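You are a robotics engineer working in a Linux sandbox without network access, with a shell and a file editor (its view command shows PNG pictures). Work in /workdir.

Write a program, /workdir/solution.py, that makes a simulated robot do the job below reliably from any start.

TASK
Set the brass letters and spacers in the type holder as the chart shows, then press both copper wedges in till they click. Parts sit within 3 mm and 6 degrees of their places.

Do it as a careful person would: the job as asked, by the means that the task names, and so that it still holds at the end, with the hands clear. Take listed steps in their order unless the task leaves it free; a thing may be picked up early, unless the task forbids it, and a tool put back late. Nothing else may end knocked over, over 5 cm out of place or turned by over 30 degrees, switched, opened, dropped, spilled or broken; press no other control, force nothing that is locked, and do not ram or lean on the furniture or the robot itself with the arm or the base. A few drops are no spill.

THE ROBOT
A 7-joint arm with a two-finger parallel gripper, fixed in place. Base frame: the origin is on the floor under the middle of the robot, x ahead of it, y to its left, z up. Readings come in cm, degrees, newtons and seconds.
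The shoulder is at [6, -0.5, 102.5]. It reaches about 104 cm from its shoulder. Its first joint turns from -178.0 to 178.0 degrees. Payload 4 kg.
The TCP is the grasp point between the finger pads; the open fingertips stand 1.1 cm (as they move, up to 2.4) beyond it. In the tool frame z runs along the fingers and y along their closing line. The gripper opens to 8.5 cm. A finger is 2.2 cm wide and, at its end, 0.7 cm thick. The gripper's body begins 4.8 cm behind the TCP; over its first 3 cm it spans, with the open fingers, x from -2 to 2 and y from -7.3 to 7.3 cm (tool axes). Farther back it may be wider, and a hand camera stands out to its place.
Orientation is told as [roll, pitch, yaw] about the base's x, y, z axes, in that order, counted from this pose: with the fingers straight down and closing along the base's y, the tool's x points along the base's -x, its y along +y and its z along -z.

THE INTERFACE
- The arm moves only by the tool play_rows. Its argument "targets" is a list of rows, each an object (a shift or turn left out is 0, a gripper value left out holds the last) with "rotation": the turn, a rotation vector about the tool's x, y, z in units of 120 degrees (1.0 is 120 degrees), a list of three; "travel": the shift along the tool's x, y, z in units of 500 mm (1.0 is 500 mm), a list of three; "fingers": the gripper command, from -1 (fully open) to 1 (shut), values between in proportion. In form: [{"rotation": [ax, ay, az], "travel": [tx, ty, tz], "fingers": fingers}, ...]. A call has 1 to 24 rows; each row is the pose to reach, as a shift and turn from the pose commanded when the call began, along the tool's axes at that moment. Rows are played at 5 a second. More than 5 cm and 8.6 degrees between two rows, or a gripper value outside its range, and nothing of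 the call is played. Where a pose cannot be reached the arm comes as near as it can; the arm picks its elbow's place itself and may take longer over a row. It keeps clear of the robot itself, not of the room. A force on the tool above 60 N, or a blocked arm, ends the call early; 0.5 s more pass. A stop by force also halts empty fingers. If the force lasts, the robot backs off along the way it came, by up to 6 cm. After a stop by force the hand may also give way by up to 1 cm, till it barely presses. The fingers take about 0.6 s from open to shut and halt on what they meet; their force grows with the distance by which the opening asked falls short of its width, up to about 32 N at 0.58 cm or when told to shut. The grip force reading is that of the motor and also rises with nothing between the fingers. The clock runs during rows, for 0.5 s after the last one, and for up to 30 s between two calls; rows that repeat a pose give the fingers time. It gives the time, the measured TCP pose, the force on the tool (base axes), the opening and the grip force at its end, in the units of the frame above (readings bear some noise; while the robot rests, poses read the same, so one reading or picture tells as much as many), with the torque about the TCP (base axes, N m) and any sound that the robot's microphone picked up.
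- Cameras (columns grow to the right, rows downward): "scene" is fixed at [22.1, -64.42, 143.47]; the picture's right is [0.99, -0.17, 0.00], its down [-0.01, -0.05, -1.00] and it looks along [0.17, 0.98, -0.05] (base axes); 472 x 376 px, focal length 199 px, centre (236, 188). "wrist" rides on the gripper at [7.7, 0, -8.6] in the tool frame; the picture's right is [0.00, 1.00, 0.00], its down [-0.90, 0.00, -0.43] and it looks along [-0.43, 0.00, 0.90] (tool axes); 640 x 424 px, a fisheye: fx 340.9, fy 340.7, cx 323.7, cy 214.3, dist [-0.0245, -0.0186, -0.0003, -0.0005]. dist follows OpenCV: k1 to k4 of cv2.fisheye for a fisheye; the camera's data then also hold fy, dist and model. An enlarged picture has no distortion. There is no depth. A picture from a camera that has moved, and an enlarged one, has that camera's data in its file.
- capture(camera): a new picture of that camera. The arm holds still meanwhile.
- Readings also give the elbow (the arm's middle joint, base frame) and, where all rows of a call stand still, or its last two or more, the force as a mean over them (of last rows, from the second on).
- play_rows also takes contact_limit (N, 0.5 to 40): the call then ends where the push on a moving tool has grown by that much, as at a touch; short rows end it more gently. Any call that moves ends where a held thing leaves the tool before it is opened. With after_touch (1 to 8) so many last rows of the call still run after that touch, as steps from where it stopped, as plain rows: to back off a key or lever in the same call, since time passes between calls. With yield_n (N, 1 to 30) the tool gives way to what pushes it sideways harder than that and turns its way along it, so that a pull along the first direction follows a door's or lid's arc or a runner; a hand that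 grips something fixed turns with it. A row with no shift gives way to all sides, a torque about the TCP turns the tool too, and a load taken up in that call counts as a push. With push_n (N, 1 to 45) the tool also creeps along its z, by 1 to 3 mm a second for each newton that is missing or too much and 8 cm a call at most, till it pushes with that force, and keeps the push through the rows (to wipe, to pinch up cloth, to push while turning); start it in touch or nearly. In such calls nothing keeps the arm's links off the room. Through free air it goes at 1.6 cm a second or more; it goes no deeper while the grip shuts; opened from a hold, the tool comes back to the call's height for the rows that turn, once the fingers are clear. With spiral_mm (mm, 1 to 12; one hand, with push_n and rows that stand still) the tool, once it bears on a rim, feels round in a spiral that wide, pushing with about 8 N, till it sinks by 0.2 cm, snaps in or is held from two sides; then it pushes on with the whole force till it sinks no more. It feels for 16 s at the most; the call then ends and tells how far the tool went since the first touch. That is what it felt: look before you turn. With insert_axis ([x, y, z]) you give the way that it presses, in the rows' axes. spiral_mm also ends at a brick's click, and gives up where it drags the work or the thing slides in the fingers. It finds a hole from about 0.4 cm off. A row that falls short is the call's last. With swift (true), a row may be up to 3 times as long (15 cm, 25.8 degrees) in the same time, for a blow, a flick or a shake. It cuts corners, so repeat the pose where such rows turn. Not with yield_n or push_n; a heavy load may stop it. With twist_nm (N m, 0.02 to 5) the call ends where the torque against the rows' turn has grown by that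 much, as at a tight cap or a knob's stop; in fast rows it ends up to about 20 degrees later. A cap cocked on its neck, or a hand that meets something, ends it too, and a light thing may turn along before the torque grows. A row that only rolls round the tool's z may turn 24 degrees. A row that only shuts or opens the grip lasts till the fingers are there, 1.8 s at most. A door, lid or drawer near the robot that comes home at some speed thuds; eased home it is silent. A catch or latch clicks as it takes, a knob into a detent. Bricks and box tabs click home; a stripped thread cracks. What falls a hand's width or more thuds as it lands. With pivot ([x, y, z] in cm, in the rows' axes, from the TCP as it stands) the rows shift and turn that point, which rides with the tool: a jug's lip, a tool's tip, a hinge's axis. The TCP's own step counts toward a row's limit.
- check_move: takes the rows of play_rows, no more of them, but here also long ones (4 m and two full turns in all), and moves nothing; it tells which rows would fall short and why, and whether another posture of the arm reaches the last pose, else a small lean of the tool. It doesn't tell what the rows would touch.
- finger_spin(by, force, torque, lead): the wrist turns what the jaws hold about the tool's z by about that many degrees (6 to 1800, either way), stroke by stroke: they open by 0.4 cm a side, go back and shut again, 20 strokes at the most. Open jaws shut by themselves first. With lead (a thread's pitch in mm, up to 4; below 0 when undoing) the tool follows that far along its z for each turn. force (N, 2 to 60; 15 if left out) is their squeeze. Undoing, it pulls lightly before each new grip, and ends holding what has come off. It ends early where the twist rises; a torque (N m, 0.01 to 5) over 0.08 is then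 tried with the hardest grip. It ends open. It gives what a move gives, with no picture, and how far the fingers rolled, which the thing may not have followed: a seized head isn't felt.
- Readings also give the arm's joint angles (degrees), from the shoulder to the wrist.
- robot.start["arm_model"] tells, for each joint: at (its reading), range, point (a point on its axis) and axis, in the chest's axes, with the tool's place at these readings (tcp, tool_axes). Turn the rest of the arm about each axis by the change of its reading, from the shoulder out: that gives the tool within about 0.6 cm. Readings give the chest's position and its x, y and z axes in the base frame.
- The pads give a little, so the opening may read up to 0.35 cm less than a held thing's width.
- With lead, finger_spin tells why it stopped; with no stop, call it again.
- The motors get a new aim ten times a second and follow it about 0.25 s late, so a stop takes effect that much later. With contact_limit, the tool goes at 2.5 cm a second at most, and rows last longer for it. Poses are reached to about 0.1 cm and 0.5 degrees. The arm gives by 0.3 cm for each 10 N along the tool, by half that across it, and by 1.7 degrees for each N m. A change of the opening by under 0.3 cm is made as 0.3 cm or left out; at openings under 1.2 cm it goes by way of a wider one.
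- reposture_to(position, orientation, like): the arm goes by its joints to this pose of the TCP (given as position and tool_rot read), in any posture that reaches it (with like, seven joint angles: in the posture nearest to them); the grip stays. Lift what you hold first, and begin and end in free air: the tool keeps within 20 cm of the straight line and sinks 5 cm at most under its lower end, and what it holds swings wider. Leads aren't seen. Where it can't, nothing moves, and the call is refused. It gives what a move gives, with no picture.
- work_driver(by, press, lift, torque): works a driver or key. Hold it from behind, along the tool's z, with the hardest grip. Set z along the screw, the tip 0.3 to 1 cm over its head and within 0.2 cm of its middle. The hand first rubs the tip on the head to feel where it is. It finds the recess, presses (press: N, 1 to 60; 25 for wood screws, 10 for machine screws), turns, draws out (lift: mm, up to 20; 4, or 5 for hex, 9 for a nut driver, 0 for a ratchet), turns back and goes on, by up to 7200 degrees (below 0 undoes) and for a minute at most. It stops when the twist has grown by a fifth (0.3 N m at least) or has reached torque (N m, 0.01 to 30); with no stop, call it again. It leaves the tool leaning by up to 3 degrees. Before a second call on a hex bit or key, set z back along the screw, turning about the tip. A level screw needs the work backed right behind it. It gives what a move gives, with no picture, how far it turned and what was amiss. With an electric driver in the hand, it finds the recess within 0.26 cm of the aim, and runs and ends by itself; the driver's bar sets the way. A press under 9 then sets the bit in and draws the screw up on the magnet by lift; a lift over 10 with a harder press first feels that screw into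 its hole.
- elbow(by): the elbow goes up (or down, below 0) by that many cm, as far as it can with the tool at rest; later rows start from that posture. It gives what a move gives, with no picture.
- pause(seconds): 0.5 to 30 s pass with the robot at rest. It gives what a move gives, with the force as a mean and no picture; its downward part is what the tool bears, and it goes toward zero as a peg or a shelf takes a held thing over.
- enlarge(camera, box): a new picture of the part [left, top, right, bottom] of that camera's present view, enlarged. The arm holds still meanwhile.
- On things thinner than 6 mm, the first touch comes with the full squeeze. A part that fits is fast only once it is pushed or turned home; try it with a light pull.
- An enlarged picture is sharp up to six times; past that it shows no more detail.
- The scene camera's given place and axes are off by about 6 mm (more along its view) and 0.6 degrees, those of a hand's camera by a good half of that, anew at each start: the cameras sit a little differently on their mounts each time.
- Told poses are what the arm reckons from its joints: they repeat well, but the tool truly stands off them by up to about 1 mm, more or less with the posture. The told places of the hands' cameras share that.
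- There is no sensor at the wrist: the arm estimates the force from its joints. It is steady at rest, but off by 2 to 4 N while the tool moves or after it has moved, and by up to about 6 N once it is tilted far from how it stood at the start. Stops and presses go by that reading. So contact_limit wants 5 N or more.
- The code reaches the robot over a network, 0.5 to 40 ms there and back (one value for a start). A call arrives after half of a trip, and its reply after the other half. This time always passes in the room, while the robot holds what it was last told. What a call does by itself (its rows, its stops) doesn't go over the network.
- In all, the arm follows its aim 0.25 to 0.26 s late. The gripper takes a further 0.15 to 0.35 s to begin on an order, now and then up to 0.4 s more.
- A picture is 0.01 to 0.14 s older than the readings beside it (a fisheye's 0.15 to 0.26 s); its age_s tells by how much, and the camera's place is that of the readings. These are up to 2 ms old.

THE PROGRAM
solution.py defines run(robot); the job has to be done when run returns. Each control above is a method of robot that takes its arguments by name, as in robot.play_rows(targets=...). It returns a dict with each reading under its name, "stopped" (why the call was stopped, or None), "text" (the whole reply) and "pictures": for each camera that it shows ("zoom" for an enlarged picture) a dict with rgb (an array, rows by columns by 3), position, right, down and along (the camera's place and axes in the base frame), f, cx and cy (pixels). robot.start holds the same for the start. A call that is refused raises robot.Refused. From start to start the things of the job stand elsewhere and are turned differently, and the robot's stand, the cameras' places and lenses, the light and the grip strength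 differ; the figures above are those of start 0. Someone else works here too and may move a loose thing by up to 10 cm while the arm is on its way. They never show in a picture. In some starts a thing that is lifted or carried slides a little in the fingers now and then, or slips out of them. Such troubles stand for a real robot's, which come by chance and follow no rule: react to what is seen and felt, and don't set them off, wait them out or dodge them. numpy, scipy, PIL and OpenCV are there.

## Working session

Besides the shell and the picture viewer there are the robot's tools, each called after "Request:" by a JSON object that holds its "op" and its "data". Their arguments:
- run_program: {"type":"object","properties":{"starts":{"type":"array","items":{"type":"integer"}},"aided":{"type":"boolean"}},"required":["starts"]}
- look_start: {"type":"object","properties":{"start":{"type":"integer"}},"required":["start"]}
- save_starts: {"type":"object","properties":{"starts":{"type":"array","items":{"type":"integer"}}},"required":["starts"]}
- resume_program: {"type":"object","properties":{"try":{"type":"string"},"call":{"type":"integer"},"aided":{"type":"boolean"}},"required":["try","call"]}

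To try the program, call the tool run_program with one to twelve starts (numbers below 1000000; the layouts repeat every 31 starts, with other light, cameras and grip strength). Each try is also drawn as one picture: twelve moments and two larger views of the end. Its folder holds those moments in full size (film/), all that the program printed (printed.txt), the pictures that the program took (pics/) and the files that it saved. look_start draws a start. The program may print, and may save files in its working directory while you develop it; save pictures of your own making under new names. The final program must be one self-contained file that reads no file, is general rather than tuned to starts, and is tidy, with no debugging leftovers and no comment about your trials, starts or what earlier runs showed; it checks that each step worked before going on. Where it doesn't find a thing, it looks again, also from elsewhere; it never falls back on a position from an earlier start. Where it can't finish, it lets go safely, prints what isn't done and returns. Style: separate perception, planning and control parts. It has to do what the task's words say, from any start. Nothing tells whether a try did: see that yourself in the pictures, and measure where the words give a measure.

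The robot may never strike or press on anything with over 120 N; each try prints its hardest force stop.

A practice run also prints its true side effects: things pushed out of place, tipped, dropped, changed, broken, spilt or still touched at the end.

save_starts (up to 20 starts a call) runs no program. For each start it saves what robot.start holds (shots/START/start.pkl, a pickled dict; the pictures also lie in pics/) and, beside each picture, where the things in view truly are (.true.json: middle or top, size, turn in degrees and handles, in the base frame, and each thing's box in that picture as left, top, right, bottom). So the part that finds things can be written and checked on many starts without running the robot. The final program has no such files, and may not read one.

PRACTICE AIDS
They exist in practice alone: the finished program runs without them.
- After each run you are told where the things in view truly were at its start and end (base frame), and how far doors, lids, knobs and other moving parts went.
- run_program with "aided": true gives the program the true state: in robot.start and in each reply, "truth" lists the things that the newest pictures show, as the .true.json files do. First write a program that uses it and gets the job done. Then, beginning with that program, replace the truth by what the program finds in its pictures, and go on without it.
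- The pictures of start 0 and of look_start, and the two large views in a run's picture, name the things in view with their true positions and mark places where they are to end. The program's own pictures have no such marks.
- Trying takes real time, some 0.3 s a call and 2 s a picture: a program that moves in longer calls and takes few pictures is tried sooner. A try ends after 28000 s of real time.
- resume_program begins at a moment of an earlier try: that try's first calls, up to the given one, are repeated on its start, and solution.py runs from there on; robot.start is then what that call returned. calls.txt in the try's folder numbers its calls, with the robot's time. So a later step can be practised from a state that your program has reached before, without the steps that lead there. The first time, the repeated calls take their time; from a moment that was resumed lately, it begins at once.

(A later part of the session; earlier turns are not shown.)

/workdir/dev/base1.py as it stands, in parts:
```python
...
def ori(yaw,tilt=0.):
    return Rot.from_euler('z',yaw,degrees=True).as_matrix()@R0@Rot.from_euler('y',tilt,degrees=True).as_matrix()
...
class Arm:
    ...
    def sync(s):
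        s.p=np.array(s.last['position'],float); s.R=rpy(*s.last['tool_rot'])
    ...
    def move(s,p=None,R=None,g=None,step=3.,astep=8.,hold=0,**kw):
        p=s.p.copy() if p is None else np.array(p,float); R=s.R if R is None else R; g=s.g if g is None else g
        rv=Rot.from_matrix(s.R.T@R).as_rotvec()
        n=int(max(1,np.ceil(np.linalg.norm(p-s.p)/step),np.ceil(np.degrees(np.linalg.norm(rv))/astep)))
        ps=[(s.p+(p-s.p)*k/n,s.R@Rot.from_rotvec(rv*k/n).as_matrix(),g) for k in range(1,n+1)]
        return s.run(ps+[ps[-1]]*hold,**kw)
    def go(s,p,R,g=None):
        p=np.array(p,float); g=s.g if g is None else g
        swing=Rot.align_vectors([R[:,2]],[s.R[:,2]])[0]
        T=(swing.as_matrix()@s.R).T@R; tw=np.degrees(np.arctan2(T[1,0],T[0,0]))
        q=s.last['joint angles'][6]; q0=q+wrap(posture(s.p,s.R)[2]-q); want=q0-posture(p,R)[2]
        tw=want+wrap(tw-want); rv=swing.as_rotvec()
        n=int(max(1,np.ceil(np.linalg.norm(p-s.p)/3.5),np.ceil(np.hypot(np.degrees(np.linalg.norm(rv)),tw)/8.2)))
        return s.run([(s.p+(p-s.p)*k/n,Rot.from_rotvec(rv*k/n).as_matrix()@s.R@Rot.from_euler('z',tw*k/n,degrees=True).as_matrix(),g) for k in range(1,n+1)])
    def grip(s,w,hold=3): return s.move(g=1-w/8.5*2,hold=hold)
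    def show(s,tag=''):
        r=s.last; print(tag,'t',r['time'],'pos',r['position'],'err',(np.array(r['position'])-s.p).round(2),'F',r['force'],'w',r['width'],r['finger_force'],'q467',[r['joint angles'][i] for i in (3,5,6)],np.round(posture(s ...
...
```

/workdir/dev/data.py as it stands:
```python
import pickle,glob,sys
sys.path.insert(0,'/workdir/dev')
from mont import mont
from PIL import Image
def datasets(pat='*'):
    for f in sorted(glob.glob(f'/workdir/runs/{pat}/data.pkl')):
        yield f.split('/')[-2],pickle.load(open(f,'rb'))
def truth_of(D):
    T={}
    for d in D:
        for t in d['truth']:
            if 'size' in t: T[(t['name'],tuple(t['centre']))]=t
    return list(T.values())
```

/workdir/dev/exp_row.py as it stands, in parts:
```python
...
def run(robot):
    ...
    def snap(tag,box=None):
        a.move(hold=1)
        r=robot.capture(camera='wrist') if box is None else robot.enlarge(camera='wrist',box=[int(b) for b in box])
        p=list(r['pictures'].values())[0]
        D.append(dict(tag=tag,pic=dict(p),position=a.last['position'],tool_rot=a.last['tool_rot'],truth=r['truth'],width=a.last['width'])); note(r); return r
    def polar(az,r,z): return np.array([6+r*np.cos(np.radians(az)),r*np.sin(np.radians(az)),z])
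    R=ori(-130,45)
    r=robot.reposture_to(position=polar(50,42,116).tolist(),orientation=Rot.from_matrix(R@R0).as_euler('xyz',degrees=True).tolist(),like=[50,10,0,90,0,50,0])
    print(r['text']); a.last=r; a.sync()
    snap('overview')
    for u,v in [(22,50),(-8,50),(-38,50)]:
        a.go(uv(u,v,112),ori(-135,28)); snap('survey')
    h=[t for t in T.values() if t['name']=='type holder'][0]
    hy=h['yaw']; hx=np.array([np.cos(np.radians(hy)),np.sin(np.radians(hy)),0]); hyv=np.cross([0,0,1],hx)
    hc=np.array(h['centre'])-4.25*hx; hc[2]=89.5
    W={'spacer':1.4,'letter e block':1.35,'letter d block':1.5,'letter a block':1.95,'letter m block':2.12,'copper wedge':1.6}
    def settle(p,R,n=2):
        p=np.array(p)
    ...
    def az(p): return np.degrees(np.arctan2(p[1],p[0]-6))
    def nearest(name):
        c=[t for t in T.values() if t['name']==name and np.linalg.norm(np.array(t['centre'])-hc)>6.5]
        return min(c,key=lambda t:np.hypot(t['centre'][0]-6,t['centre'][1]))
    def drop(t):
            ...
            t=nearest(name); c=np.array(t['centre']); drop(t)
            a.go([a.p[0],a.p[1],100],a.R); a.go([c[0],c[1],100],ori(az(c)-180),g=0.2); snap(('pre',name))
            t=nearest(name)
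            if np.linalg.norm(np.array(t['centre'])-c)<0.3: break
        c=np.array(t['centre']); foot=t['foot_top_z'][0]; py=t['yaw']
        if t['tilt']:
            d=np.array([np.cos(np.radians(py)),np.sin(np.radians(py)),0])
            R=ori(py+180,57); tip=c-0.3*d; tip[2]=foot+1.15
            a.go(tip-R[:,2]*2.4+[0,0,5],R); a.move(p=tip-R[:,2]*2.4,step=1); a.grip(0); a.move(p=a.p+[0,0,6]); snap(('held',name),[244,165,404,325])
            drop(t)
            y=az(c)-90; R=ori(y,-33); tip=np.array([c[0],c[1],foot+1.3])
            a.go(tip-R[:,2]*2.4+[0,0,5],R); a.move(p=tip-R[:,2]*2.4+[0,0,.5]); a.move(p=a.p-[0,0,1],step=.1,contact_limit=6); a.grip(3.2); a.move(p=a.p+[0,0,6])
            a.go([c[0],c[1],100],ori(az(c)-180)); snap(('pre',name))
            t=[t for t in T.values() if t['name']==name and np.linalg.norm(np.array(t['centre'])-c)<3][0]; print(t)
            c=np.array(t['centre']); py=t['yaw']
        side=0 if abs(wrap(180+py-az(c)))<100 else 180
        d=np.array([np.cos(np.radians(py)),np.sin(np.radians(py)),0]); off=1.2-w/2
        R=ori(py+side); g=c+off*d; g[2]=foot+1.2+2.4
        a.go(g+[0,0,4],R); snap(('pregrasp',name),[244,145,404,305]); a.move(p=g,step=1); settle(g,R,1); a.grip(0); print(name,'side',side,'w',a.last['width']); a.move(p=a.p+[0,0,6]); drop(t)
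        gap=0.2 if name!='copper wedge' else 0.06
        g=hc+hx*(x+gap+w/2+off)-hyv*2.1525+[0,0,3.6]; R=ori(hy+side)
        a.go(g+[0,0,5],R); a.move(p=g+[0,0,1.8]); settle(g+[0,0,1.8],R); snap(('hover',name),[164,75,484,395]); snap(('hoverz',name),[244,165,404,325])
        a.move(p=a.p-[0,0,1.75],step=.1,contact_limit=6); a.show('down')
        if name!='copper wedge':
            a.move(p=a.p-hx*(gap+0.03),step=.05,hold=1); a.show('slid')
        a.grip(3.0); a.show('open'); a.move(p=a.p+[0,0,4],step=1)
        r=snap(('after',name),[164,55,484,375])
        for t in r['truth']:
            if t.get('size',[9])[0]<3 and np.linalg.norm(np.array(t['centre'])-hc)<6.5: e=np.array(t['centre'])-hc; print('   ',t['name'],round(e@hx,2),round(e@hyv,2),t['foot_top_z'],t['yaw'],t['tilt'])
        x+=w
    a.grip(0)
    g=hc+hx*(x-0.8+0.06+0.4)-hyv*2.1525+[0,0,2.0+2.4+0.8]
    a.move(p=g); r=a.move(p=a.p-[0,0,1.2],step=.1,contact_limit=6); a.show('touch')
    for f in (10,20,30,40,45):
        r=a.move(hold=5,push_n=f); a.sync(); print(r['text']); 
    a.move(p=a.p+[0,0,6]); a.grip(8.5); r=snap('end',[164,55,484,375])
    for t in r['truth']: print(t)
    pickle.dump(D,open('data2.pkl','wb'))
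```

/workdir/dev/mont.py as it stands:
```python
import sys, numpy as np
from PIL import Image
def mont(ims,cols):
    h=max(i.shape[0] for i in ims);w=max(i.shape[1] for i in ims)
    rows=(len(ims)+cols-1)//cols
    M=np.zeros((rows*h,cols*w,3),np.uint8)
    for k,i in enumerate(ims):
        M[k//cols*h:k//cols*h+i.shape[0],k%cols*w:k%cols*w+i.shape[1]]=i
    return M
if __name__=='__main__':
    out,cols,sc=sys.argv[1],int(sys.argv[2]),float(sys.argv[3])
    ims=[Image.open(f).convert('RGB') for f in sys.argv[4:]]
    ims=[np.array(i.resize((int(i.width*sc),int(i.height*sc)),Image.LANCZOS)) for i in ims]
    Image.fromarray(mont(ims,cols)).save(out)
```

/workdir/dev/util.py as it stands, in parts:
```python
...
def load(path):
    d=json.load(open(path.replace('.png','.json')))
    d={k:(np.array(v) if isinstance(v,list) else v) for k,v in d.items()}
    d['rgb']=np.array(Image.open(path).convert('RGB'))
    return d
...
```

View /workdir/tmp/m.png

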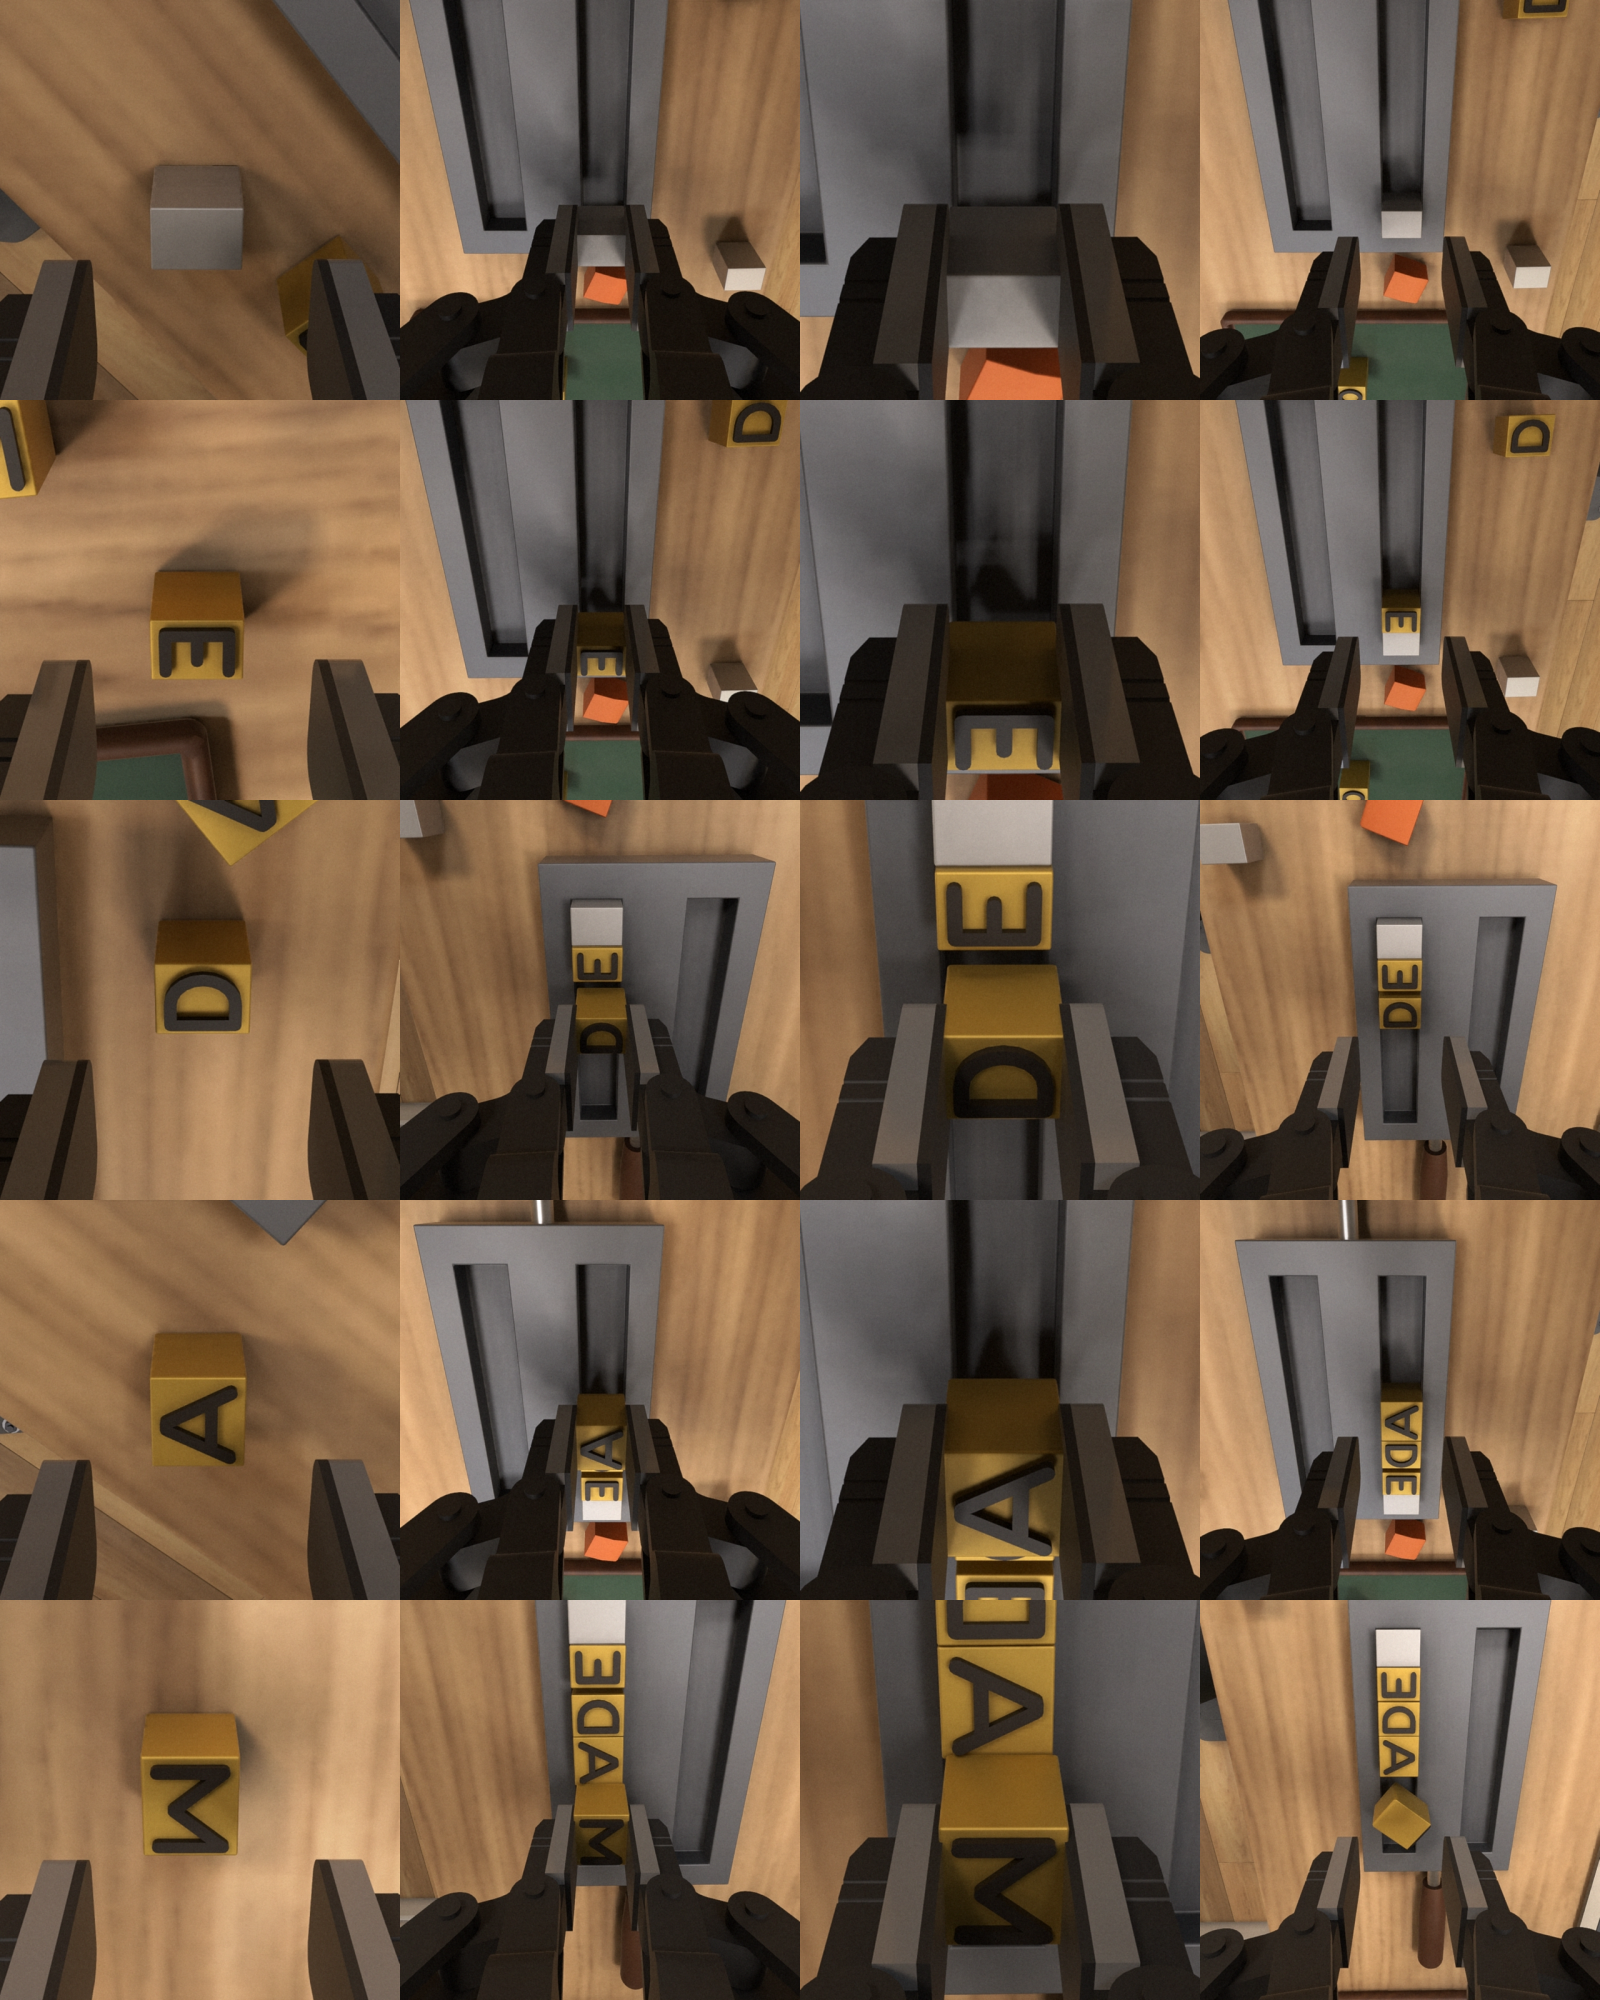

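```bash
cd /workdir && python - <<'E'
s=open('dev/exp_row.py').read()
s=s.replace("return min(c,key=lambda t:np.hypot(t['centre'][0]-6,t['centre'][1]))","return min(c,key=lambda t:np.hypot(t['centre'][0]-6,t['centre'][1])*(-1 if 'wedge' in name else 1))")
s=s.replace("gap=0.2 if","gap=0.7 if")
s=s.replace("a.move(p=a.p-[0,0,1.75],step=.1,contact_limit=6); a.show('down')","r=a.move(p=a.p-[0,0,1.7],step=.1,contact_limit=10); a.show('down')")
s=s.replace("a.move(p=a.p-hx*(gap+0.03),step=.05,hold=1); a.show('slid')","a.move(p=a.p-hx*(gap+0.2),step=.1,hold=1); a.show('slid'); snap(('slid',name),[244,165,404,325])")
s=s.replace("y=az(c)-90; R=ori(y,-33); tip=np.array([c[0],c[1],foot+1.3])","c=np.array([34.,25.,0]); y=az(c)-90; R=ori(y,-33); tip=np.array([c[0],c[1],foot+1.3])")
s=s.replace("a.grip(0)\n    g=hc","a.grip(0); snap('shut',[164,55,484,375])\n    g=hc")
s=s.replace("for f in (10,20,30,40,45):","for f in (8,12,16,20,25,30,40,45):")
s=s.replace("print(r['text']); \n","print(f,[l for l in r['text'].split('\\n') if not l.startswith(('chest','elbow','joint','ft_','width','finger','tool_rot'))],r.keys() if f==8 else '')\n")
s=s.replace("for t in r['truth']: print(t)","[print(t) for t in r['truth'] if 'wedge' in t['name']]")
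open('dev/exp_row.py','w').write(s)
E
cat dev/base1.py dev/exp_row.py > solution.py
```

```text
(no output)
```

Request:
{"op": "run_program", "data": {"starts": [37], "aided": true}}

```text
start 37: the program crashed; ended at 250 s after 194 calls; force stops 0; side effects: none; picture: runs/012_start37/film.png
truly, at the start (base frame, cm): type holder middle [37.3, 34.1, 89.5], turned -45.0 degrees; spacer middle [21.9, 36.9, 89.5], turned -44.0 degrees; letter d block middle [7.1, 50.3, 89.7], turned 120.0 degrees; letter n block middle [51.3, 27.5, 89.7], turned 148.0 degrees; letter a block middle [27.9, 64.5, 89.7], turned -96.0 degrees; letter h block middle [53.2, 10.7, 90.2], turned -152.0 degrees; spacer middle [57.8, 8.0, 90.0], turned -66.0 degrees; letter e block middle [33.9, 54.1, 89.7], turned 38.0 degrees; letter d block middle [32.1, 29.1, 89.7], turned 137.0 degrees; letter a block middle [34.5, 25.9, 89.7], turned 86.0 degrees; letter m block middle [34.6, 59.7, 89.7], turned -46.0 degrees; spacer middle [29.0, 30.9, 89.5], turned 96.0 degrees; copper wedge middle [25.8, 42.2, 89.3], turned -156.0 degrees; copper wedge middle [58.5, 1.5, 89.3], turned 6.0 degrees; type tray middle [56.0, 16.4, 88.9], turned -45.0 degrees; letter l block middle [55.4, 23.7, 90.2], turned -49.0 degrees
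truly, at the end (base frame, cm): type holder middle [37.3, 34.1, 89.5], turned -45.0 degrees; spacer middle [35.1, 33.3, 90.5], turned -45.0 degrees; letter d block middle [7.1, 50.3, 89.7], turned 120.0 degrees; letter n block middle [51.3, 27.5, 89.7], turned 148.0 degrees; letter a block middle [27.9, 64.5, 89.7], turned -96.0 degrees; letter h block middle [53.2, 10.7, 90.2], turned -152.0 degrees; spacer middle [57.8, 8.0, 90.0], turned -66.0 degrees; spacer middle [58.2, 21.2, 90.0], turned -76.0 degrees; letter e block middle [30.2, 38.2, 90.7], turned -45.0 degrees; letter d block middle [31.2, 37.2, 90.7], turned -45.0 degrees; letter a block middle [32.4, 36.0, 90.7], turned -45.0 degrees; letter m block middle [33.9, 34.5, 90.7], turned -45.0 degrees; spacer middle [29.2, 39.2, 90.5], turned -45.0 degrees; copper wedge middle [25.8, 42.2, 89.3], turned -156.0 degrees; copper wedge middle [34.0, 24.7, 89.5], turned 131.0 degrees; letter l block middle [55.4, 23.7, 90.2], turned -49.0 degrees
truly, parts that move: gauge lift key slides from 0 (shut) to 16 (open) mm: -0 at the start, -0 to -0 on the way, -0 at the end; top drawer slides from 0 (shut) to 475 (open) mm: 0 at the start, 0 to 0 on the way, 0 at the end; gauge foot slides from 0 (shut) to 16 (open) mm: -0 at the start, -0 to -0 on the way, -0 at the end
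err [-0.01 -0.01  0.01] F [0.6, -4.8, 2.5] w 1.8 41.3 q467 [96.4, 59.3, -92.4] [ 50.  58. -99.]
open t 150.4 pos [32.51, 35.97, 93.17] err [ 0.05  0.08 -0.01] F [-0.6, -0.2, 1.5] w 2.99 0.0 q467 [96.3, 59.4, -92.8] [ 50.  58. -99.]
    letter e block -3.67 -2.12 [89.5, 91.8] -45.0 0
    letter d block -2.11 -2.12 [89.5, 91.8] -46.0 0
    letter a block -0.42 -2.12 [89.5, 91.8] -46.0 0
    spacer -5.08 -2.12 [89.5, 91.5] -45.0 0
letter m block side 0 w 1.8
down t 177.1 pos [34.42, 33.93, 93.16] err [ 0.01  0.09 -0.03] F [0.8, -0.1, 1.9] w 1.8 41.3 q467 [96.6, 59.1, 73.9] [49. 58. 85.]
slid t 179.8 pos [34.0, 34.35, 93.18] err [ 0.22 -0.12 -0.01] F [3.4, -5.0, 2.4] w 1.8 40.8 q467 [96.3, 59.4, 72.7] [49. 58. 84.]
open t 182.9 pos [34.0, 34.36, 93.17] err [ 0.22 -0.11 -0.02] F [1.5, -0.9, 2.5] w 2.99 0.1 q467 [96.3, 59.4, 72.7] [49. 58. 84.]
    letter e block -3.67 -2.12 [89.5, 91.8] -45.0 0
    letter d block -2.26 -2.12 [89.5, 91.8] -45.0 0
    letter a block -0.56 -2.12 [89.5, 91.8] -45.0 0
    letter m block 1.56 -2.12 [89.5, 91.8] -45.0 0
    spacer -5.08 -2.12 [89.5, 91.5] -45.0 0
spacer side 0 w 1.8
down t 207.7 pos [35.94, 32.38, 93.17] err [ 0.04  0.05 -0.  ] F [0.8, -1.7, 1.6] w 1.8 41.0 q467 [96.6, 59.3, 76.3] [49. 58. 88.]
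slid t 210.5 pos [35.34, 32.99, 93.16] err [ 0.08  0.02 -0.01] F [1.7, -3.7, 1.8] w 1.8 40.8 q467 [96.5, 59.4, 75.1] [49. 58. 87.]
open t 213.2 pos [35.29, 33.03, 93.17] err [ 0.03  0.06 -0.  ] F [-0.1, -2.8, 2.0] w 2.97 0.0 q467 [96.5, 59.4, 74.9] [49. 58. 87.]
    spacer 3.26 -2.12 [89.5, 91.5] -45.0 0
    letter e block -3.67 -2.12 [89.5, 91.8] -45.0 0
    letter d block -2.26 -2.12 [89.5, 91.8] -45.0 0
    letter a block -0.56 -2.12 [89.5, 91.8] -45.0 0
    letter m block 1.56 -2.12 [89.5, 91.8] -45.0 0
    spacer -5.08 -2.12 [89.5, 91.5] -45.0 0
  ! ["stopped in row 5: the force on the tool changed by as much as was asked; the commanded pose now lies on the row's line, as far along as the tool got"]
Traceback (most recent call last):
  File "solution.py", line 108, in run
    t=[t for t in T.values() if t['name']==name and np.linalg.norm(np.array(t['centre'])-c)<3][0]; print(t)
      ~~~~~~~~~~~~~~~~~~~~~~~~~~~~~~~~~~~~~~~~~~~~~~~~~~~~~~~~~~~~~~~~~~~~~~~~~~~~~~~~~~~~~~~~^^^
IndexError: list index out of range
```

```bash
cd /workdir && cut -c1-260 runs/012_start37/printed.txt | tail -n +13 | head -120; python - <<'E'
import sys; sys.path.insert(0,'dev')
from data import *
import cv2
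D=pickle.load(open('runs/012_start37/data2.pkl','rb'))
ims=[cv2.resize(d['pic']['rgb'],(480,480),interpolation=cv2.INTER_AREA) for d in D]
Image.fromarray(mont(ims[-12:],4)).save('tmp/m.png')
E
```

```text
  ! ["stopped in row 16: the force on the tool changed by as much as was asked; the commanded pose now lies on the row's line, as far along as the tool got"]
down t 45.9 pos [30.08, 38.23, 94.04] err [0. 0. 0.] F [0.6, -1.6, 1.4] w 1.8 40.9 q467 [95.3, 60.1, -96.5] [  50.   60. -103.]
slid t 48.6 pos [29.48, 38.9, 94.11] err [0.04 0.03 0.07] F [-0.7, 0.2, 1.9] w 1.8 40.8 q467 [94.8, 60.3, -97.6] [  50.   60. -104.]
open t 51.3 pos [29.48, 38.88, 94.1] err [0.04 0.01 0.06] F [-0.4, 0.1, 1.5] w 2.97 0.1 q467 [94.8, 60.3, -97.6] [  50.   60. -104.]
    spacer -4.8 -2.12 [89.5, 91.5] -44.0 0
letter e block side 180 w 1.8
down t 77.3 pos [31.04, 37.24, 93.21] err [0.03 0.06 0.02] F [-0.7, -0.2, 2.0] w 1.8 40.4 q467 [96.2, 59.1, -95.6] [  50.   59. -101.]
slid t 80.0 pos [30.52, 37.79, 93.18] err [ 0.15 -0.03 -0.01] F [3.3, -4.1, 2.9] w 1.8 40.6 q467 [95.8, 59.2, -96.6] [  50.   59. -102.]
open t 82.7 pos [30.44, 37.9, 93.19] err [ 0.07  0.08 -0.  ] F [1.5, -1.2, 0.5] w 2.97 0.0 q467 [95.9, 59.1, -96.2] [  50.   59. -102.]
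    letter e block -3.67 -2.12 [89.5, 91.8] -44.0 0
    spacer -5.08 -2.12 [89.5, 91.5] -45.0 0
letter d block side 0 w 1.8
down t 112.3 pos [32.03, 36.37, 93.19] err [0.03 0.09 0.02] F [-0.4, -1.6, 0.5] w 1.8 40.5 q467 [95.5, 59.7, 70.3] [50. 58. 81.]
slid t 115.0 pos [31.4, 36.97, 93.19] err [0.04 0.06 0.02] F [1.8, -0.9, 2.1] w 1.8 41.0 q467 [95.2, 59.8, 69.1] [50. 59. 79.]
open t 117.7 pos [31.4, 36.96, 93.19] err [0.04 0.05 0.02] F [1.9, -0.3, 2.1] w 2.99 0.0 q467 [95.2, 59.8, 69.2] [50. 59. 79.]
    letter e block -3.67 -2.12 [89.5, 91.8] -46.0 0
    letter d block -2.11 -2.12 [89.5, 91.8] -45.0 0
    spacer -5.08 -2.12 [89.5, 91.5] -45.0 0
letter a block side 180 w 1.8
down t 145.0 pos [33.06, 35.28, 93.24] err [-0.04  0.02  0.06] F [-1.0, -2.6, 2.9] w 1.8 40.6 q467 [96.6, 59.3, -91.1] [ 49.  58. -97.]
slid t 147.8 pos [32.45, 35.88, 93.19] err [-0.01 -0.01  0.01] F [0.6, -4.8, 2.5] w 1.8 41.3 q467 [96.4, 59.3, -92.4] [ 50.  58. -99.]
open t 150.4 pos [32.51, 35.97, 93.17] err [ 0.05  0.08 -0.01] F [-0.6, -0.2, 1.5] w 2.99 0.0 q467 [96.3, 59.4, -92.8] [ 50.  58. -99.]
    letter e block -3.67 -2.12 [89.5, 91.8] -45.0 0
    letter d block -2.11 -2.12 [89.5, 91.8] -46.0 0
    letter a block -0.42 -2.12 [89.5, 91.8] -46.0 0
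    spacer -5.08 -2.12 [89.5, 91.5] -45.0 0
letter m block side 0 w 1.8
down t 177.1 pos [34.42, 33.93, 93.16] err [ 0.01  0.09 -0.03] F [0.8, -0.1, 1.9] w 1.8 41.3 q467 [96.6, 59.1, 73.9] [49. 58. 85.]
slid t 179.8 pos [34.0, 34.35, 93.18] err [ 0.22 -0.12 -0.01] F [3.4, -5.0, 2.4] w 1.8 40.8 q467 [96.3, 59.4, 72.7] [49. 58. 84.]
open t 182.9 pos [34.0, 34.36, 93.17] err [ 0.22 -0.11 -0.02] F [1.5, -0.9, 2.5] w 2.99 0.1 q467 [96.3, 59.4, 72.7] [49. 58. 84.]
    letter e block -3.67 -2.12 [89.5, 91.8] -45.0 0
    letter d block -2.26 -2.12 [89.5, 91.8] -45.0 0
    letter a block -0.56 -2.12 [89.5, 91.8] -45.0 0
    letter m block 1.56 -2.12 [89.5, 91.8] -45.0 0
    spacer -5.08 -2.12 [89.5, 91.5] -45.0 0
spacer side 0 w 1.8
down t 207.7 pos [35.94, 32.38, 93.17] err [ 0.04  0.05 -0.  ] F [0.8, -1.7, 1.6] w 1.8 41.0 q467 [96.6, 59.3, 76.3] [49. 58. 88.]
slid t 210.5 pos [35.34, 32.99, 93.16] err [ 0.08  0.02 -0.01] F [1.7, -3.7, 1.8] w 1.8 40.8 q467 [96.5, 59.4, 75.1] [49. 58. 87.]
open t 213.2 pos [35.29, 33.03, 93.17] err [ 0.03  0.06 -0.  ] F [-0.1, -2.8, 2.0] w 2.97 0.0 q467 [96.5, 59.4, 74.9] [49. 58. 87.]
    spacer 3.26 -2.12 [89.5, 91.5] -45.0 0
    letter e block -3.67 -2.12 [89.5, 91.8] -45.0 0
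    letter d block -2.26 -2.12 [89.5, 91.8] -45.0 0
    letter a block -0.56 -2.12 [89.5, 91.8] -45.0 0
    letter m block 1.56 -2.12 [89.5, 91.8] -45.0 0
    spacer -5.08 -2.12 [89.5, 91.5] -45.0 0
  ! ["stopped in row 5: the force on the tool changed by as much as was asked; the commanded pose now lies on the row's line, as far along as the tool got"]
Traceback (most recent call last):
  File "solution.py", line 108, in run
    t=[t for t in T.values() if t['name']==name and np.linalg.norm(np.array(t['centre'])-c)<3][0]; print(t)
      ~~~~~~~~~~~~~~~~~~~~~~~~~~~~~~~~~~~~~~~~~~~~~~~~~~~~~~~~~~~~~~~~~~~~~~~~~~~~~~~~~~~~~~~~^^^
IndexError: list index out of rangeTraceback (most recent call last):
  File "<stdin>", line 4, in <module>
FileNotFoundError: [Errno 2] No such file or directory: 'runs/012_start37/data2.pkl'
```

```bash
cd /workdir && tail -4 runs/012_start37/calls.txt; cat > dev/exp_wedge.py <<'E'
import pickle
def run(robot):
    robot.start=robot.pause(seconds=0.5)
    a=Arm(robot); D=[]
    def snap(tag,box=None):
        a.move(hold=1)
        r=robot.capture(camera='wrist') if box is None else robot.enlarge(camera='wrist',box=[int(b) for b in box])
        p=list(r['pictures'].values())[0]
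        D.append(dict(tag=tag,pic=dict(p),position=a.last['position'],tool_rot=a.last['tool_rot'],truth=r['truth'],width=a.last['width']))
        for t in r['truth']:
            if t.get('size',[9])[0]<3 and np.linalg.norm(np.array(t['centre'])-hc)<6.5 and tag in('after','end'): e=np.array(t['centre'])-hc; print('   ',t['name'],round(e@hx,2),round(e@hyv,2),t['foot_top_z'],t['yaw'],t['tilt'])
        return r
    hy=-45; hx=np.array([np.cos(np.radians(hy)),np.sin(np.radians(hy)),0]); hyv=np.cross([0,0,1],hx)
    hc=np.array([37.3,34.1,89.5])-4.25*hx
    def settle(p,R,n=2):
        p=np.array(p); a.move(hold=1)
        for i in range(n):
            a.move(p=a.p+(p-np.array(a.last['position']))*0.9,hold=1)
    c=np.array([34.0,24.7,89.5]); py=131-180; w=1.6; x=4.0
    d=np.array([np.cos(np.radians(py)),np.sin(np.radians(py)),0]); off=1.2-w/2
    R=ori(py); g=c+off*d; g[2]=88.5+1.2+2.4
    a.go(g+[0,0,4],R,g=0.2); snap('pregrasp',[244,145,404,305]); a.move(p=g,step=1); settle(g,R,1); a.grip(0); a.move(p=a.p+[0,0,6])
    g=hc+hx*(4.85+off)-hyv*2.19+[0,0,3.6]; R=ori(hy)
    a.go(g+[0,0,5],R); a.move(p=g+[0,0,2.4]); settle(g+[0,0,2.4],R); snap('hover',[164,75,484,395]); snap('hoverz',[244,165,404,325])
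    r=a.move(p=a.p-[0,0,2.3],step=.1,contact_limit=8); a.show('down'); print(r['text'])
    a.grip(3.0); a.move(p=a.p+[0,0,4],step=1); snap('after',[224,95,424,295])
    a.grip(0); snap('shut',[164,55,484,375])
    g=hc+hx*(4.85+0.4)-hyv*2.17+[0,0,2.0+2.4+1.2]
    a.move(p=g); r=a.move(p=a.p-[0,0,1.6],step=.1,contact_limit=6); a.show('touch')
    for f in (8,12,16,20,25,30,40,45):
        r=a.move(hold=5,push_n=f); a.sync(); print(f,[l for l in r['text'].split('\n') if not l.startswith(('chest','elbow','joint','ft_','width','finger','tool_rot'))],list(r.keys()) if f==8 or 'click' in r['text'] else '')
    a.move(p=a.p+[0,0,5]); a.grip(4); r=snap('end',[224,95,424,295])
    pickle.dump(D,open('data2.pkl','wb'))
E
cat dev/base1.py dev/exp_wedge.py > solution.py
```

```text
191 246.2 s play_rows
192 248.8 s play_rows
193 249.7 s play_rows
194 249.7 s capture
```

Request:
{"op": "resume_program", "data": {"try": "012_start37", "call": 194, "aided": true}}

```text
start 37: the program ran to its end; ended at 300 s after 40 calls; force stops 0; side effects: none; picture: runs/013_start37/film.png
truly, at the start (base frame, cm): type holder middle [37.3, 34.1, 89.5], turned -45.0 degrees; spacer middle [21.9, 36.9, 89.5], turned -44.0 degrees; letter d block middle [7.1, 50.3, 89.7], turned 120.0 degrees; letter n block middle [51.3, 27.5, 89.7], turned 148.0 degrees; letter a block middle [27.9, 64.5, 89.7], turned -96.0 degrees; letter h block middle [53.2, 10.7, 90.2], turned -152.0 degrees; spacer middle [57.8, 8.0, 90.0], turned -66.0 degrees; letter e block middle [33.9, 54.1, 89.7], turned 38.0 degrees; letter d block middle [32.1, 29.1, 89.7], turned 137.0 degrees; letter a block middle [34.5, 25.9, 89.7], turned 86.0 degrees; letter m block middle [34.6,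 59.7, 89.7], turned -46.0 degrees; spacer middle [29.0, 30.9, 89.5], turned 96.0 degrees; copper wedge middle [25.8, 42.2, 89.3], turned -156.0 degrees; copper wedge middle [58.5, 1.5, 89.3], turned 6.0 degrees; type tray middle [56.0, 16.4, 88.9], turned -45.0 degrees; letter l block middle [55.4, 23.7, 90.2], turned -49.0 degrees
truly, at the end (base frame, cm): type holder middle [37.3, 34.1, 89.5], turned -45.0 degrees; spacer middle [35.1, 33.3, 90.5], turned -45.0 degrees; letter d block middle [7.1, 50.3, 89.7], turned 120.0 degrees; letter n block middle [51.3, 27.5, 89.7], turned 148.0 degrees; letter a block middle [27.9, 64.5, 89.7], turned -96.0 degrees; spacer middle [57.8, 8.0, 90.0], turned -66.0 degrees; spacer middle [58.2, 21.2, 90.0], turned -76.0 degrees; letter e block middle [30.2, 38.2, 90.7], turned -45.0 degrees; letter d block middle [31.2, 37.2, 90.7], turned -45.0 degrees; letter a block middle [32.4, 36.0, 90.7], turned -45.0 degrees; letter m block middle [33.9, 34.5, 90.7], turned -45.0 degrees; spacer middle [29.2, 39.2, 90.5], turned -45.0 degrees; copper wedge middle [25.8, 42.2, 89.3], turned -156.0 degrees; copper wedge middle [34.7, 28.3, 89.5], turned 114.0 degrees; letter l block middle [55.4, 23.7, 90.2], turned -49.0 degrees; setting chart middle [56.1, 39.2, 94.1], turned -45.0 degrees
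467 [103.8, -115.6, 175.1] [45. 55. 67.]
time: 271.2
position: [34.78, 28.07, 93.87]
tool_rot: [1.0, 0.2, -68.3]
force: [-0.7, -0.2, 1.4]
ft_torque: [0.09, -0.13, 0.14]
width: 1.8
finger_force: 41.4
joint angles: [6.0, 79.6, -119.9, 103.8, -107.9, -115.6, 175.1]
elbow: [47.18, 2.91, 110.6]
joints allow a turn about the tool's z of: [360.0, 0.0]
chest position: [-0.0, 0.0, 102.49]
chest axes: [[1.0, 0.0, 0.0], [0.0, 1.0, 0.0], [0.0, 0.0, 1.0]]
    spacer 3.26 -2.12 [89.5, 91.5] -45.0 0
    letter e block -3.67 -2.12 [89.5, 91.8] -45.0 0
    letter d block -2.26 -2.12 [89.5, 91.8] -45.0 0
    letter a block -0.56 -2.12 [89.5, 91.8] -45.0 0
    letter m block 1.56 -2.12 [89.5, 91.8] -45.0 0
    spacer -5.08 -2.12 [89.5, 91.5] -45.0 0
  ! ['out of reach, approached as far as the arm can: row 1 (row 1: joint 6, 7 at its end (1 is at the shoulder); short by 2.5 cm and 0.0 degrees)']
touch t 282.9 pos [34.6, 28.05, 96.15] err [ 0.02  0.03 -0.04] F [0.0, -1.0, 0.8] w 0.0 32.7 q467 [101.7, -115.7, 175.4] [47. 59. 66.]
8 ['time: 284.7', 'position: [34.58, 28.04, 95.3]', 'force: [0.5, -1.3, 2.5]', 'mean force: [0.07, -0.81, 2.31]'] ['stopped', 'text', 'time', 'position', 'tool_rot', 'force', 'mean force', 'ft_torque', 'width', 'finger_force', 'joint angles', 'elbow', "joints allow a turn about the tool's z of", 'chest position', 'chest axes', 'truth', 'pictures']
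12 ['time: 286.4', 'position: [34.6, 28.05, 93.91]', 'force: [1.3, 0.3, 1.8]', 'mean force: [0.4, 0.0, 2.28]'] 
16 ['time: 288.1', 'position: [34.58, 28.09, 93.04]', 'force: [0.1, -2.8, 15.2]', 'mean force: [0.4, -1.79, 9.43]'] 
20 ['time: 289.8', 'position: [34.58, 28.09, 93.04]', 'force: [0.2, -3.1, 19.6]', 'mean force: [-0.02, -3.33, 19.7]'] 
25 ['time: 291.6', 'position: [34.58, 28.09, 93.04]', 'force: [-0.5, -4.1, 25.9]', 'mean force: [-0.33, -3.96, 24.68]'] 
30 ['time: 293.3', 'position: [34.58, 28.09, 93.03]', 'force: [-0.6, -4.7, 30.2]', 'mean force: [-0.68, -4.59, 29.64]'] 
40 ['time: 295.0', 'position: [34.58, 28.08, 93.03]', 'force: [-3.5, -7.8, 40.8]', 'mean force: [-2.11, -6.59, 38.9]'] 
45 ['time: 296.7', 'position: [34.58, 28.08, 93.03]', 'force: [-3.7, -8.5, 45.2]', 'mean force: [-3.67, -8.29, 44.68]'] 
    spacer 3.26 -2.12 [89.5, 91.5] -45.0 0
    letter e block -3.67 -2.12 [89.5, 91.8] -45.0 0
    letter d block -2.26 -2.12 [89.5, 91.8] -45.0 0
    letter a block -0.56 -2.12 [89.5, 91.8] -45.0 0
    letter m block 1.56 -2.12 [89.5, 91.8] -45.0 0
    spacer -5.08 -2.12 [89.5, 91.5] -45.0 0
```

```bash
cd /workdir && python - <<'E'
s=open('dev/exp_wedge.py').read()
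s=s.replace("    c=np.array([34.0,24.7,89.5])","""    a.move(p=a.p+[0,0,12]); print(a.last['joint angles'])
    r=robot.reposture_to(position=[34,25,108],orientation=[0,0,-49],like=[42,10,0,100,0,70,90]); a.last=r; a.sync(); print(r['joint angles'],r['time'])
    c=np.array([34.0,24.7,89.5])""")
open('dev/exp_wedge.py','w').write(s)
E
cat dev/base1.py dev/exp_wedge.py > solution.py
```

```text
(no output)
```

Request:
{"op": "resume_program", "data": {"try": "012_start37", "call": 194, "aided": true}}

```text
start 37: the program ran to its end; ended at 312 s after 42 calls; force stops 0; side effects: none; picture: runs/014_start37/film.png
truly, at the start (base frame, cm): type holder middle [37.3, 34.1, 89.5], turned -45.0 degrees; spacer middle [21.9, 36.9, 89.5], turned -44.0 degrees; letter d block middle [7.1, 50.3, 89.7], turned 120.0 degrees; letter n block middle [51.3, 27.5, 89.7], turned 148.0 degrees; letter a block middle [27.9, 64.5, 89.7], turned -96.0 degrees; letter h block middle [53.2, 10.7, 90.2], turned -152.0 degrees; spacer middle [57.8, 8.0, 90.0], turned -66.0 degrees; letter e block middle [33.9, 54.1, 89.7], turned 38.0 degrees; letter d block middle [32.1, 29.1, 89.7], turned 137.0 degrees; letter a block middle [34.5, 25.9, 89.7], turned 86.0 degrees; letter m block middle [34.6, 59.7, 89.7], turned -46.0 degrees; spacer middle [29.0, 30.9, 89.5], turned 96.0 degrees; copper wedge middle [25.8, 42.2, 89.3], turned -156.0 degrees; copper wedge middle [58.5, 1.5, 89.3], turned 6.0 degrees; type tray middle [56.0, 16.4, 88.9], turned -45.0 degrees; letter l block middle [55.4, 23.7, 90.2], turned -49.0 degrees
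truly, at the end (base frame, cm): type holder middle [37.3, 34.1, 89.5], turned -45.0 degrees; spacer middle [35.1, 33.3, 90.5], turned -45.0 degrees; letter d block middle [7.1, 50.3, 89.7], turned 120.0 degrees; letter a block middle [27.9, 64.5, 89.7], turned -96.0 degrees; letter e block middle [30.2, 38.2, 90.7], turned -45.0 degrees; letter d block middle [31.2, 37.2, 90.7], turned -45.0 degrees; letter a block middle [32.5, 36.0, 90.7], turned -45.0 degrees; letter m block middle [33.9, 34.5, 90.7], turned -45.0 degrees; spacer middle [29.2, 39.2, 90.5], turned -45.0 degrees; copper wedge middle [25.8, 42.2, 89.3], turned -156.0 degrees; copper wedge middle [36.2, 32.2, 90.5], turned 135.0 degrees; setting chart middle [56.1, 39.2, 94.1], turned -45.0 degrees; letter o block middle [23.0, 49.7, 90.2], turned 133.0 degrees; type tray middle [56.0, 16.4, 88.9], turned -45.0 degrees; type tray middle [18.9, 53.5, 88.9], turned -45.0 degrees; luggage tag blank middle [60.4, 50.6, 88.7], turned 47.0 degrees
, 5.2]
ft_torque: [0.16, -0.29, 0.18]
width: 1.8
finger_force: 41.5
joint angles: [41.9, 24.7, -6.0, 97.1, 2.9, 58.4, 85.8]
elbow: [19.41, 11.3, 140.71]
joints allow a turn about the tool's z of: [320.0, -150.0]
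chest position: [-0.01, 0.0, 102.49]
chest axes: [[1.0, 0.0, 0.0001], [0.0, 1.0, 0.0], [-0.0001, 0.0, 1.0]]
    spacer 3.26 -2.12 [89.5, 91.5] -45.0 0
    letter e block -3.67 -2.12 [89.5, 91.8] -45.0 0
    letter d block -2.26 -2.12 [89.5, 91.8] -45.0 0
    letter a block -0.56 -2.12 [89.5, 91.8] -45.0 0
    letter m block 1.56 -2.12 [89.5, 91.8] -45.0 0
    spacer -5.08 -2.12 [89.5, 91.5] -45.0 0
    copper wedge 4.89 -2.19 [89.6, 91.6] 135.0 0
  ! ["stopped in row 11: the force on the tool changed by as much as was asked; the commanded pose now lies on the row's line, as far along as the tool got"]
touch t 294.1 pos [36.52, 31.74, 94.25] err [0. 0. 0.] F [-0.4, -0.9, 3.0] w 0.0 33.1 q467 [96.3, 60.0, 85.8] [50. 60. 89.]
8 ['time: 295.8', 'position: [36.54, 31.76, 94.24]', 'force: [-1.1, -1.2, 8.3]', 'mean force: [-0.98, -1.44, 7.55]'] ['stopped', 'text', 'time', 'position', 'tool_rot', 'force', 'mean force', 'ft_torque', 'width', 'finger_force', 'joint angles', 'elbow', "joints allow a turn about the tool's z of", 'chest position', 'chest axes', 'truth', 'pictures']
12 ['time: 297.5', 'position: [36.54, 31.76, 94.23]', 'force: [-1.8, -2.6, 12.3]', 'mean force: [-1.8, -2.45, 11.51]'] 
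16 ['time: 299.3', 'position: [36.54, 31.76, 94.22]', 'force: [-2.8, -3.4, 16.1]', 'mean force: [-2.54, -3.32, 15.43]'] 
20 ['time: 301.0', 'position: [36.48, 31.75, 94.13]', 'force: [-4.6, -4.0, 19.9]', 'mean force: [-3.25, -3.88, 19.19]', 'heard: snap'] 
25 ['time: 302.7', 'position: [36.48, 31.75, 94.12]', 'force: [-4.8, -4.6, 23.5]', 'mean force: [-5.16, -5.02, 24.0]'] 
30 ['time: 304.4', 'position: [36.49, 31.75, 94.12]', 'force: [-6.2, -6.1, 29.2]', 'mean force: [-6.15, -6.13, 29.29]'] 
40 ['time: 306.1', 'position: [36.49, 31.75, 94.12]', 'force: [-8.3, -8.4, 40.4]', 'mean force: [-8.0, -8.23, 39.19]'] 
45 ['time: 307.9', 'position: [36.49, 31.75, 94.11]', 'force: [-9.3, -9.4, 46.1]', 'mean force: [-8.84, -9.21, 44.22]'] 
    spacer 3.26 -2.12 [89.5, 91.5] -45.0 0
    letter e block -3.67 -2.12 [89.5, 91.8] -45.0 0
    letter d block -2.26 -2.12 [89.5, 91.8] -45.0 0
    letter a block -0.49 -2.05 [89.5, 91.8] -45.0 0
    letter m block 1.56 -2.12 [89.5, 91.8] -45.0 0
    spacer -5.08 -2.12 [89.5, 91.5] -45.0 0
    copper wedge 4.82 -2.12 [89.5, 91.5] 135.0 0
```

```bash
cd /workdir && cut -c1-260 runs/014_start37/printed.txt | head -24; python - <<'E'
import sys; sys.path.insert(0,'dev')
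from data import *
import cv2
D=pickle.load(open('runs/014_start37/data2.pkl','rb'))
ims=[d['pic']['rgb'] for d in D]
Image.fromarray(mont(ims,3)).save('tmp/m.png')
E
```

```text
[-7.9, 42.1, -104.9, 82.4, -137.6, -105.6, 133.4]
[38.3, 9.0, -3.9, 90.4, 0.5, 80.5, 89.1] 263.6
down t 284.0 pos [36.45, 31.88, 93.27] err [ 0.   -0.04  0.08] F [-2.6, 0.5, 5.2] w 1.8 41.5 q467 [97.1, 58.4, 85.8] [49. 58. 89.]
time: 284.0
position: [36.45, 31.88, 93.27]
tool_rot: [-0.1, 0.0, -45.3]
force: [-2.6, 0.5, 5.2]
ft_torque: [0.16, -0.29, 0.18]
width: 1.8
finger_force: 41.5
joint angles: [41.9, 24.7, -6.0, 97.1, 2.9, 58.4, 85.8]
elbow: [19.41, 11.3, 140.71]
joints allow a turn about the tool's z of: [320.0, -150.0]
chest position: [-0.01, 0.0, 102.49]
chest axes: [[1.0, 0.0, 0.0001], [0.0, 1.0, 0.0], [-0.0001, 0.0, 1.0]]
    spacer 3.26 -2.12 [89.5, 91.5] -45.0 0
    letter e block -3.67 -2.12 [89.5, 91.8] -45.0 0
    letter d block -2.26 -2.12 [89.5, 91.8] -45.0 0
    letter a block -0.56 -2.12 [89.5, 91.8] -45.0 0
    letter m block 1.56 -2.12 [89.5, 91.8] -45.0 0
    spacer -5.08 -2.12 [89.5, 91.5] -45.0 0
    copper wedge 4.89 -2.19 [89.6, 91.6] 135.0 0
  ! ["stopped in row 11: the force on the tool changed by as much as was asked; the commanded pose now lies on the row's line, as far along as the tool got"]
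touch t 294.1 pos [36.52, 31.74, 94.25] err [0. 0. 0.] F [-0.4, -0.9, 3.0] w 0.0 33.1 q467 [96.3, 60.0, 85.8] [50. 60. 89.]
```

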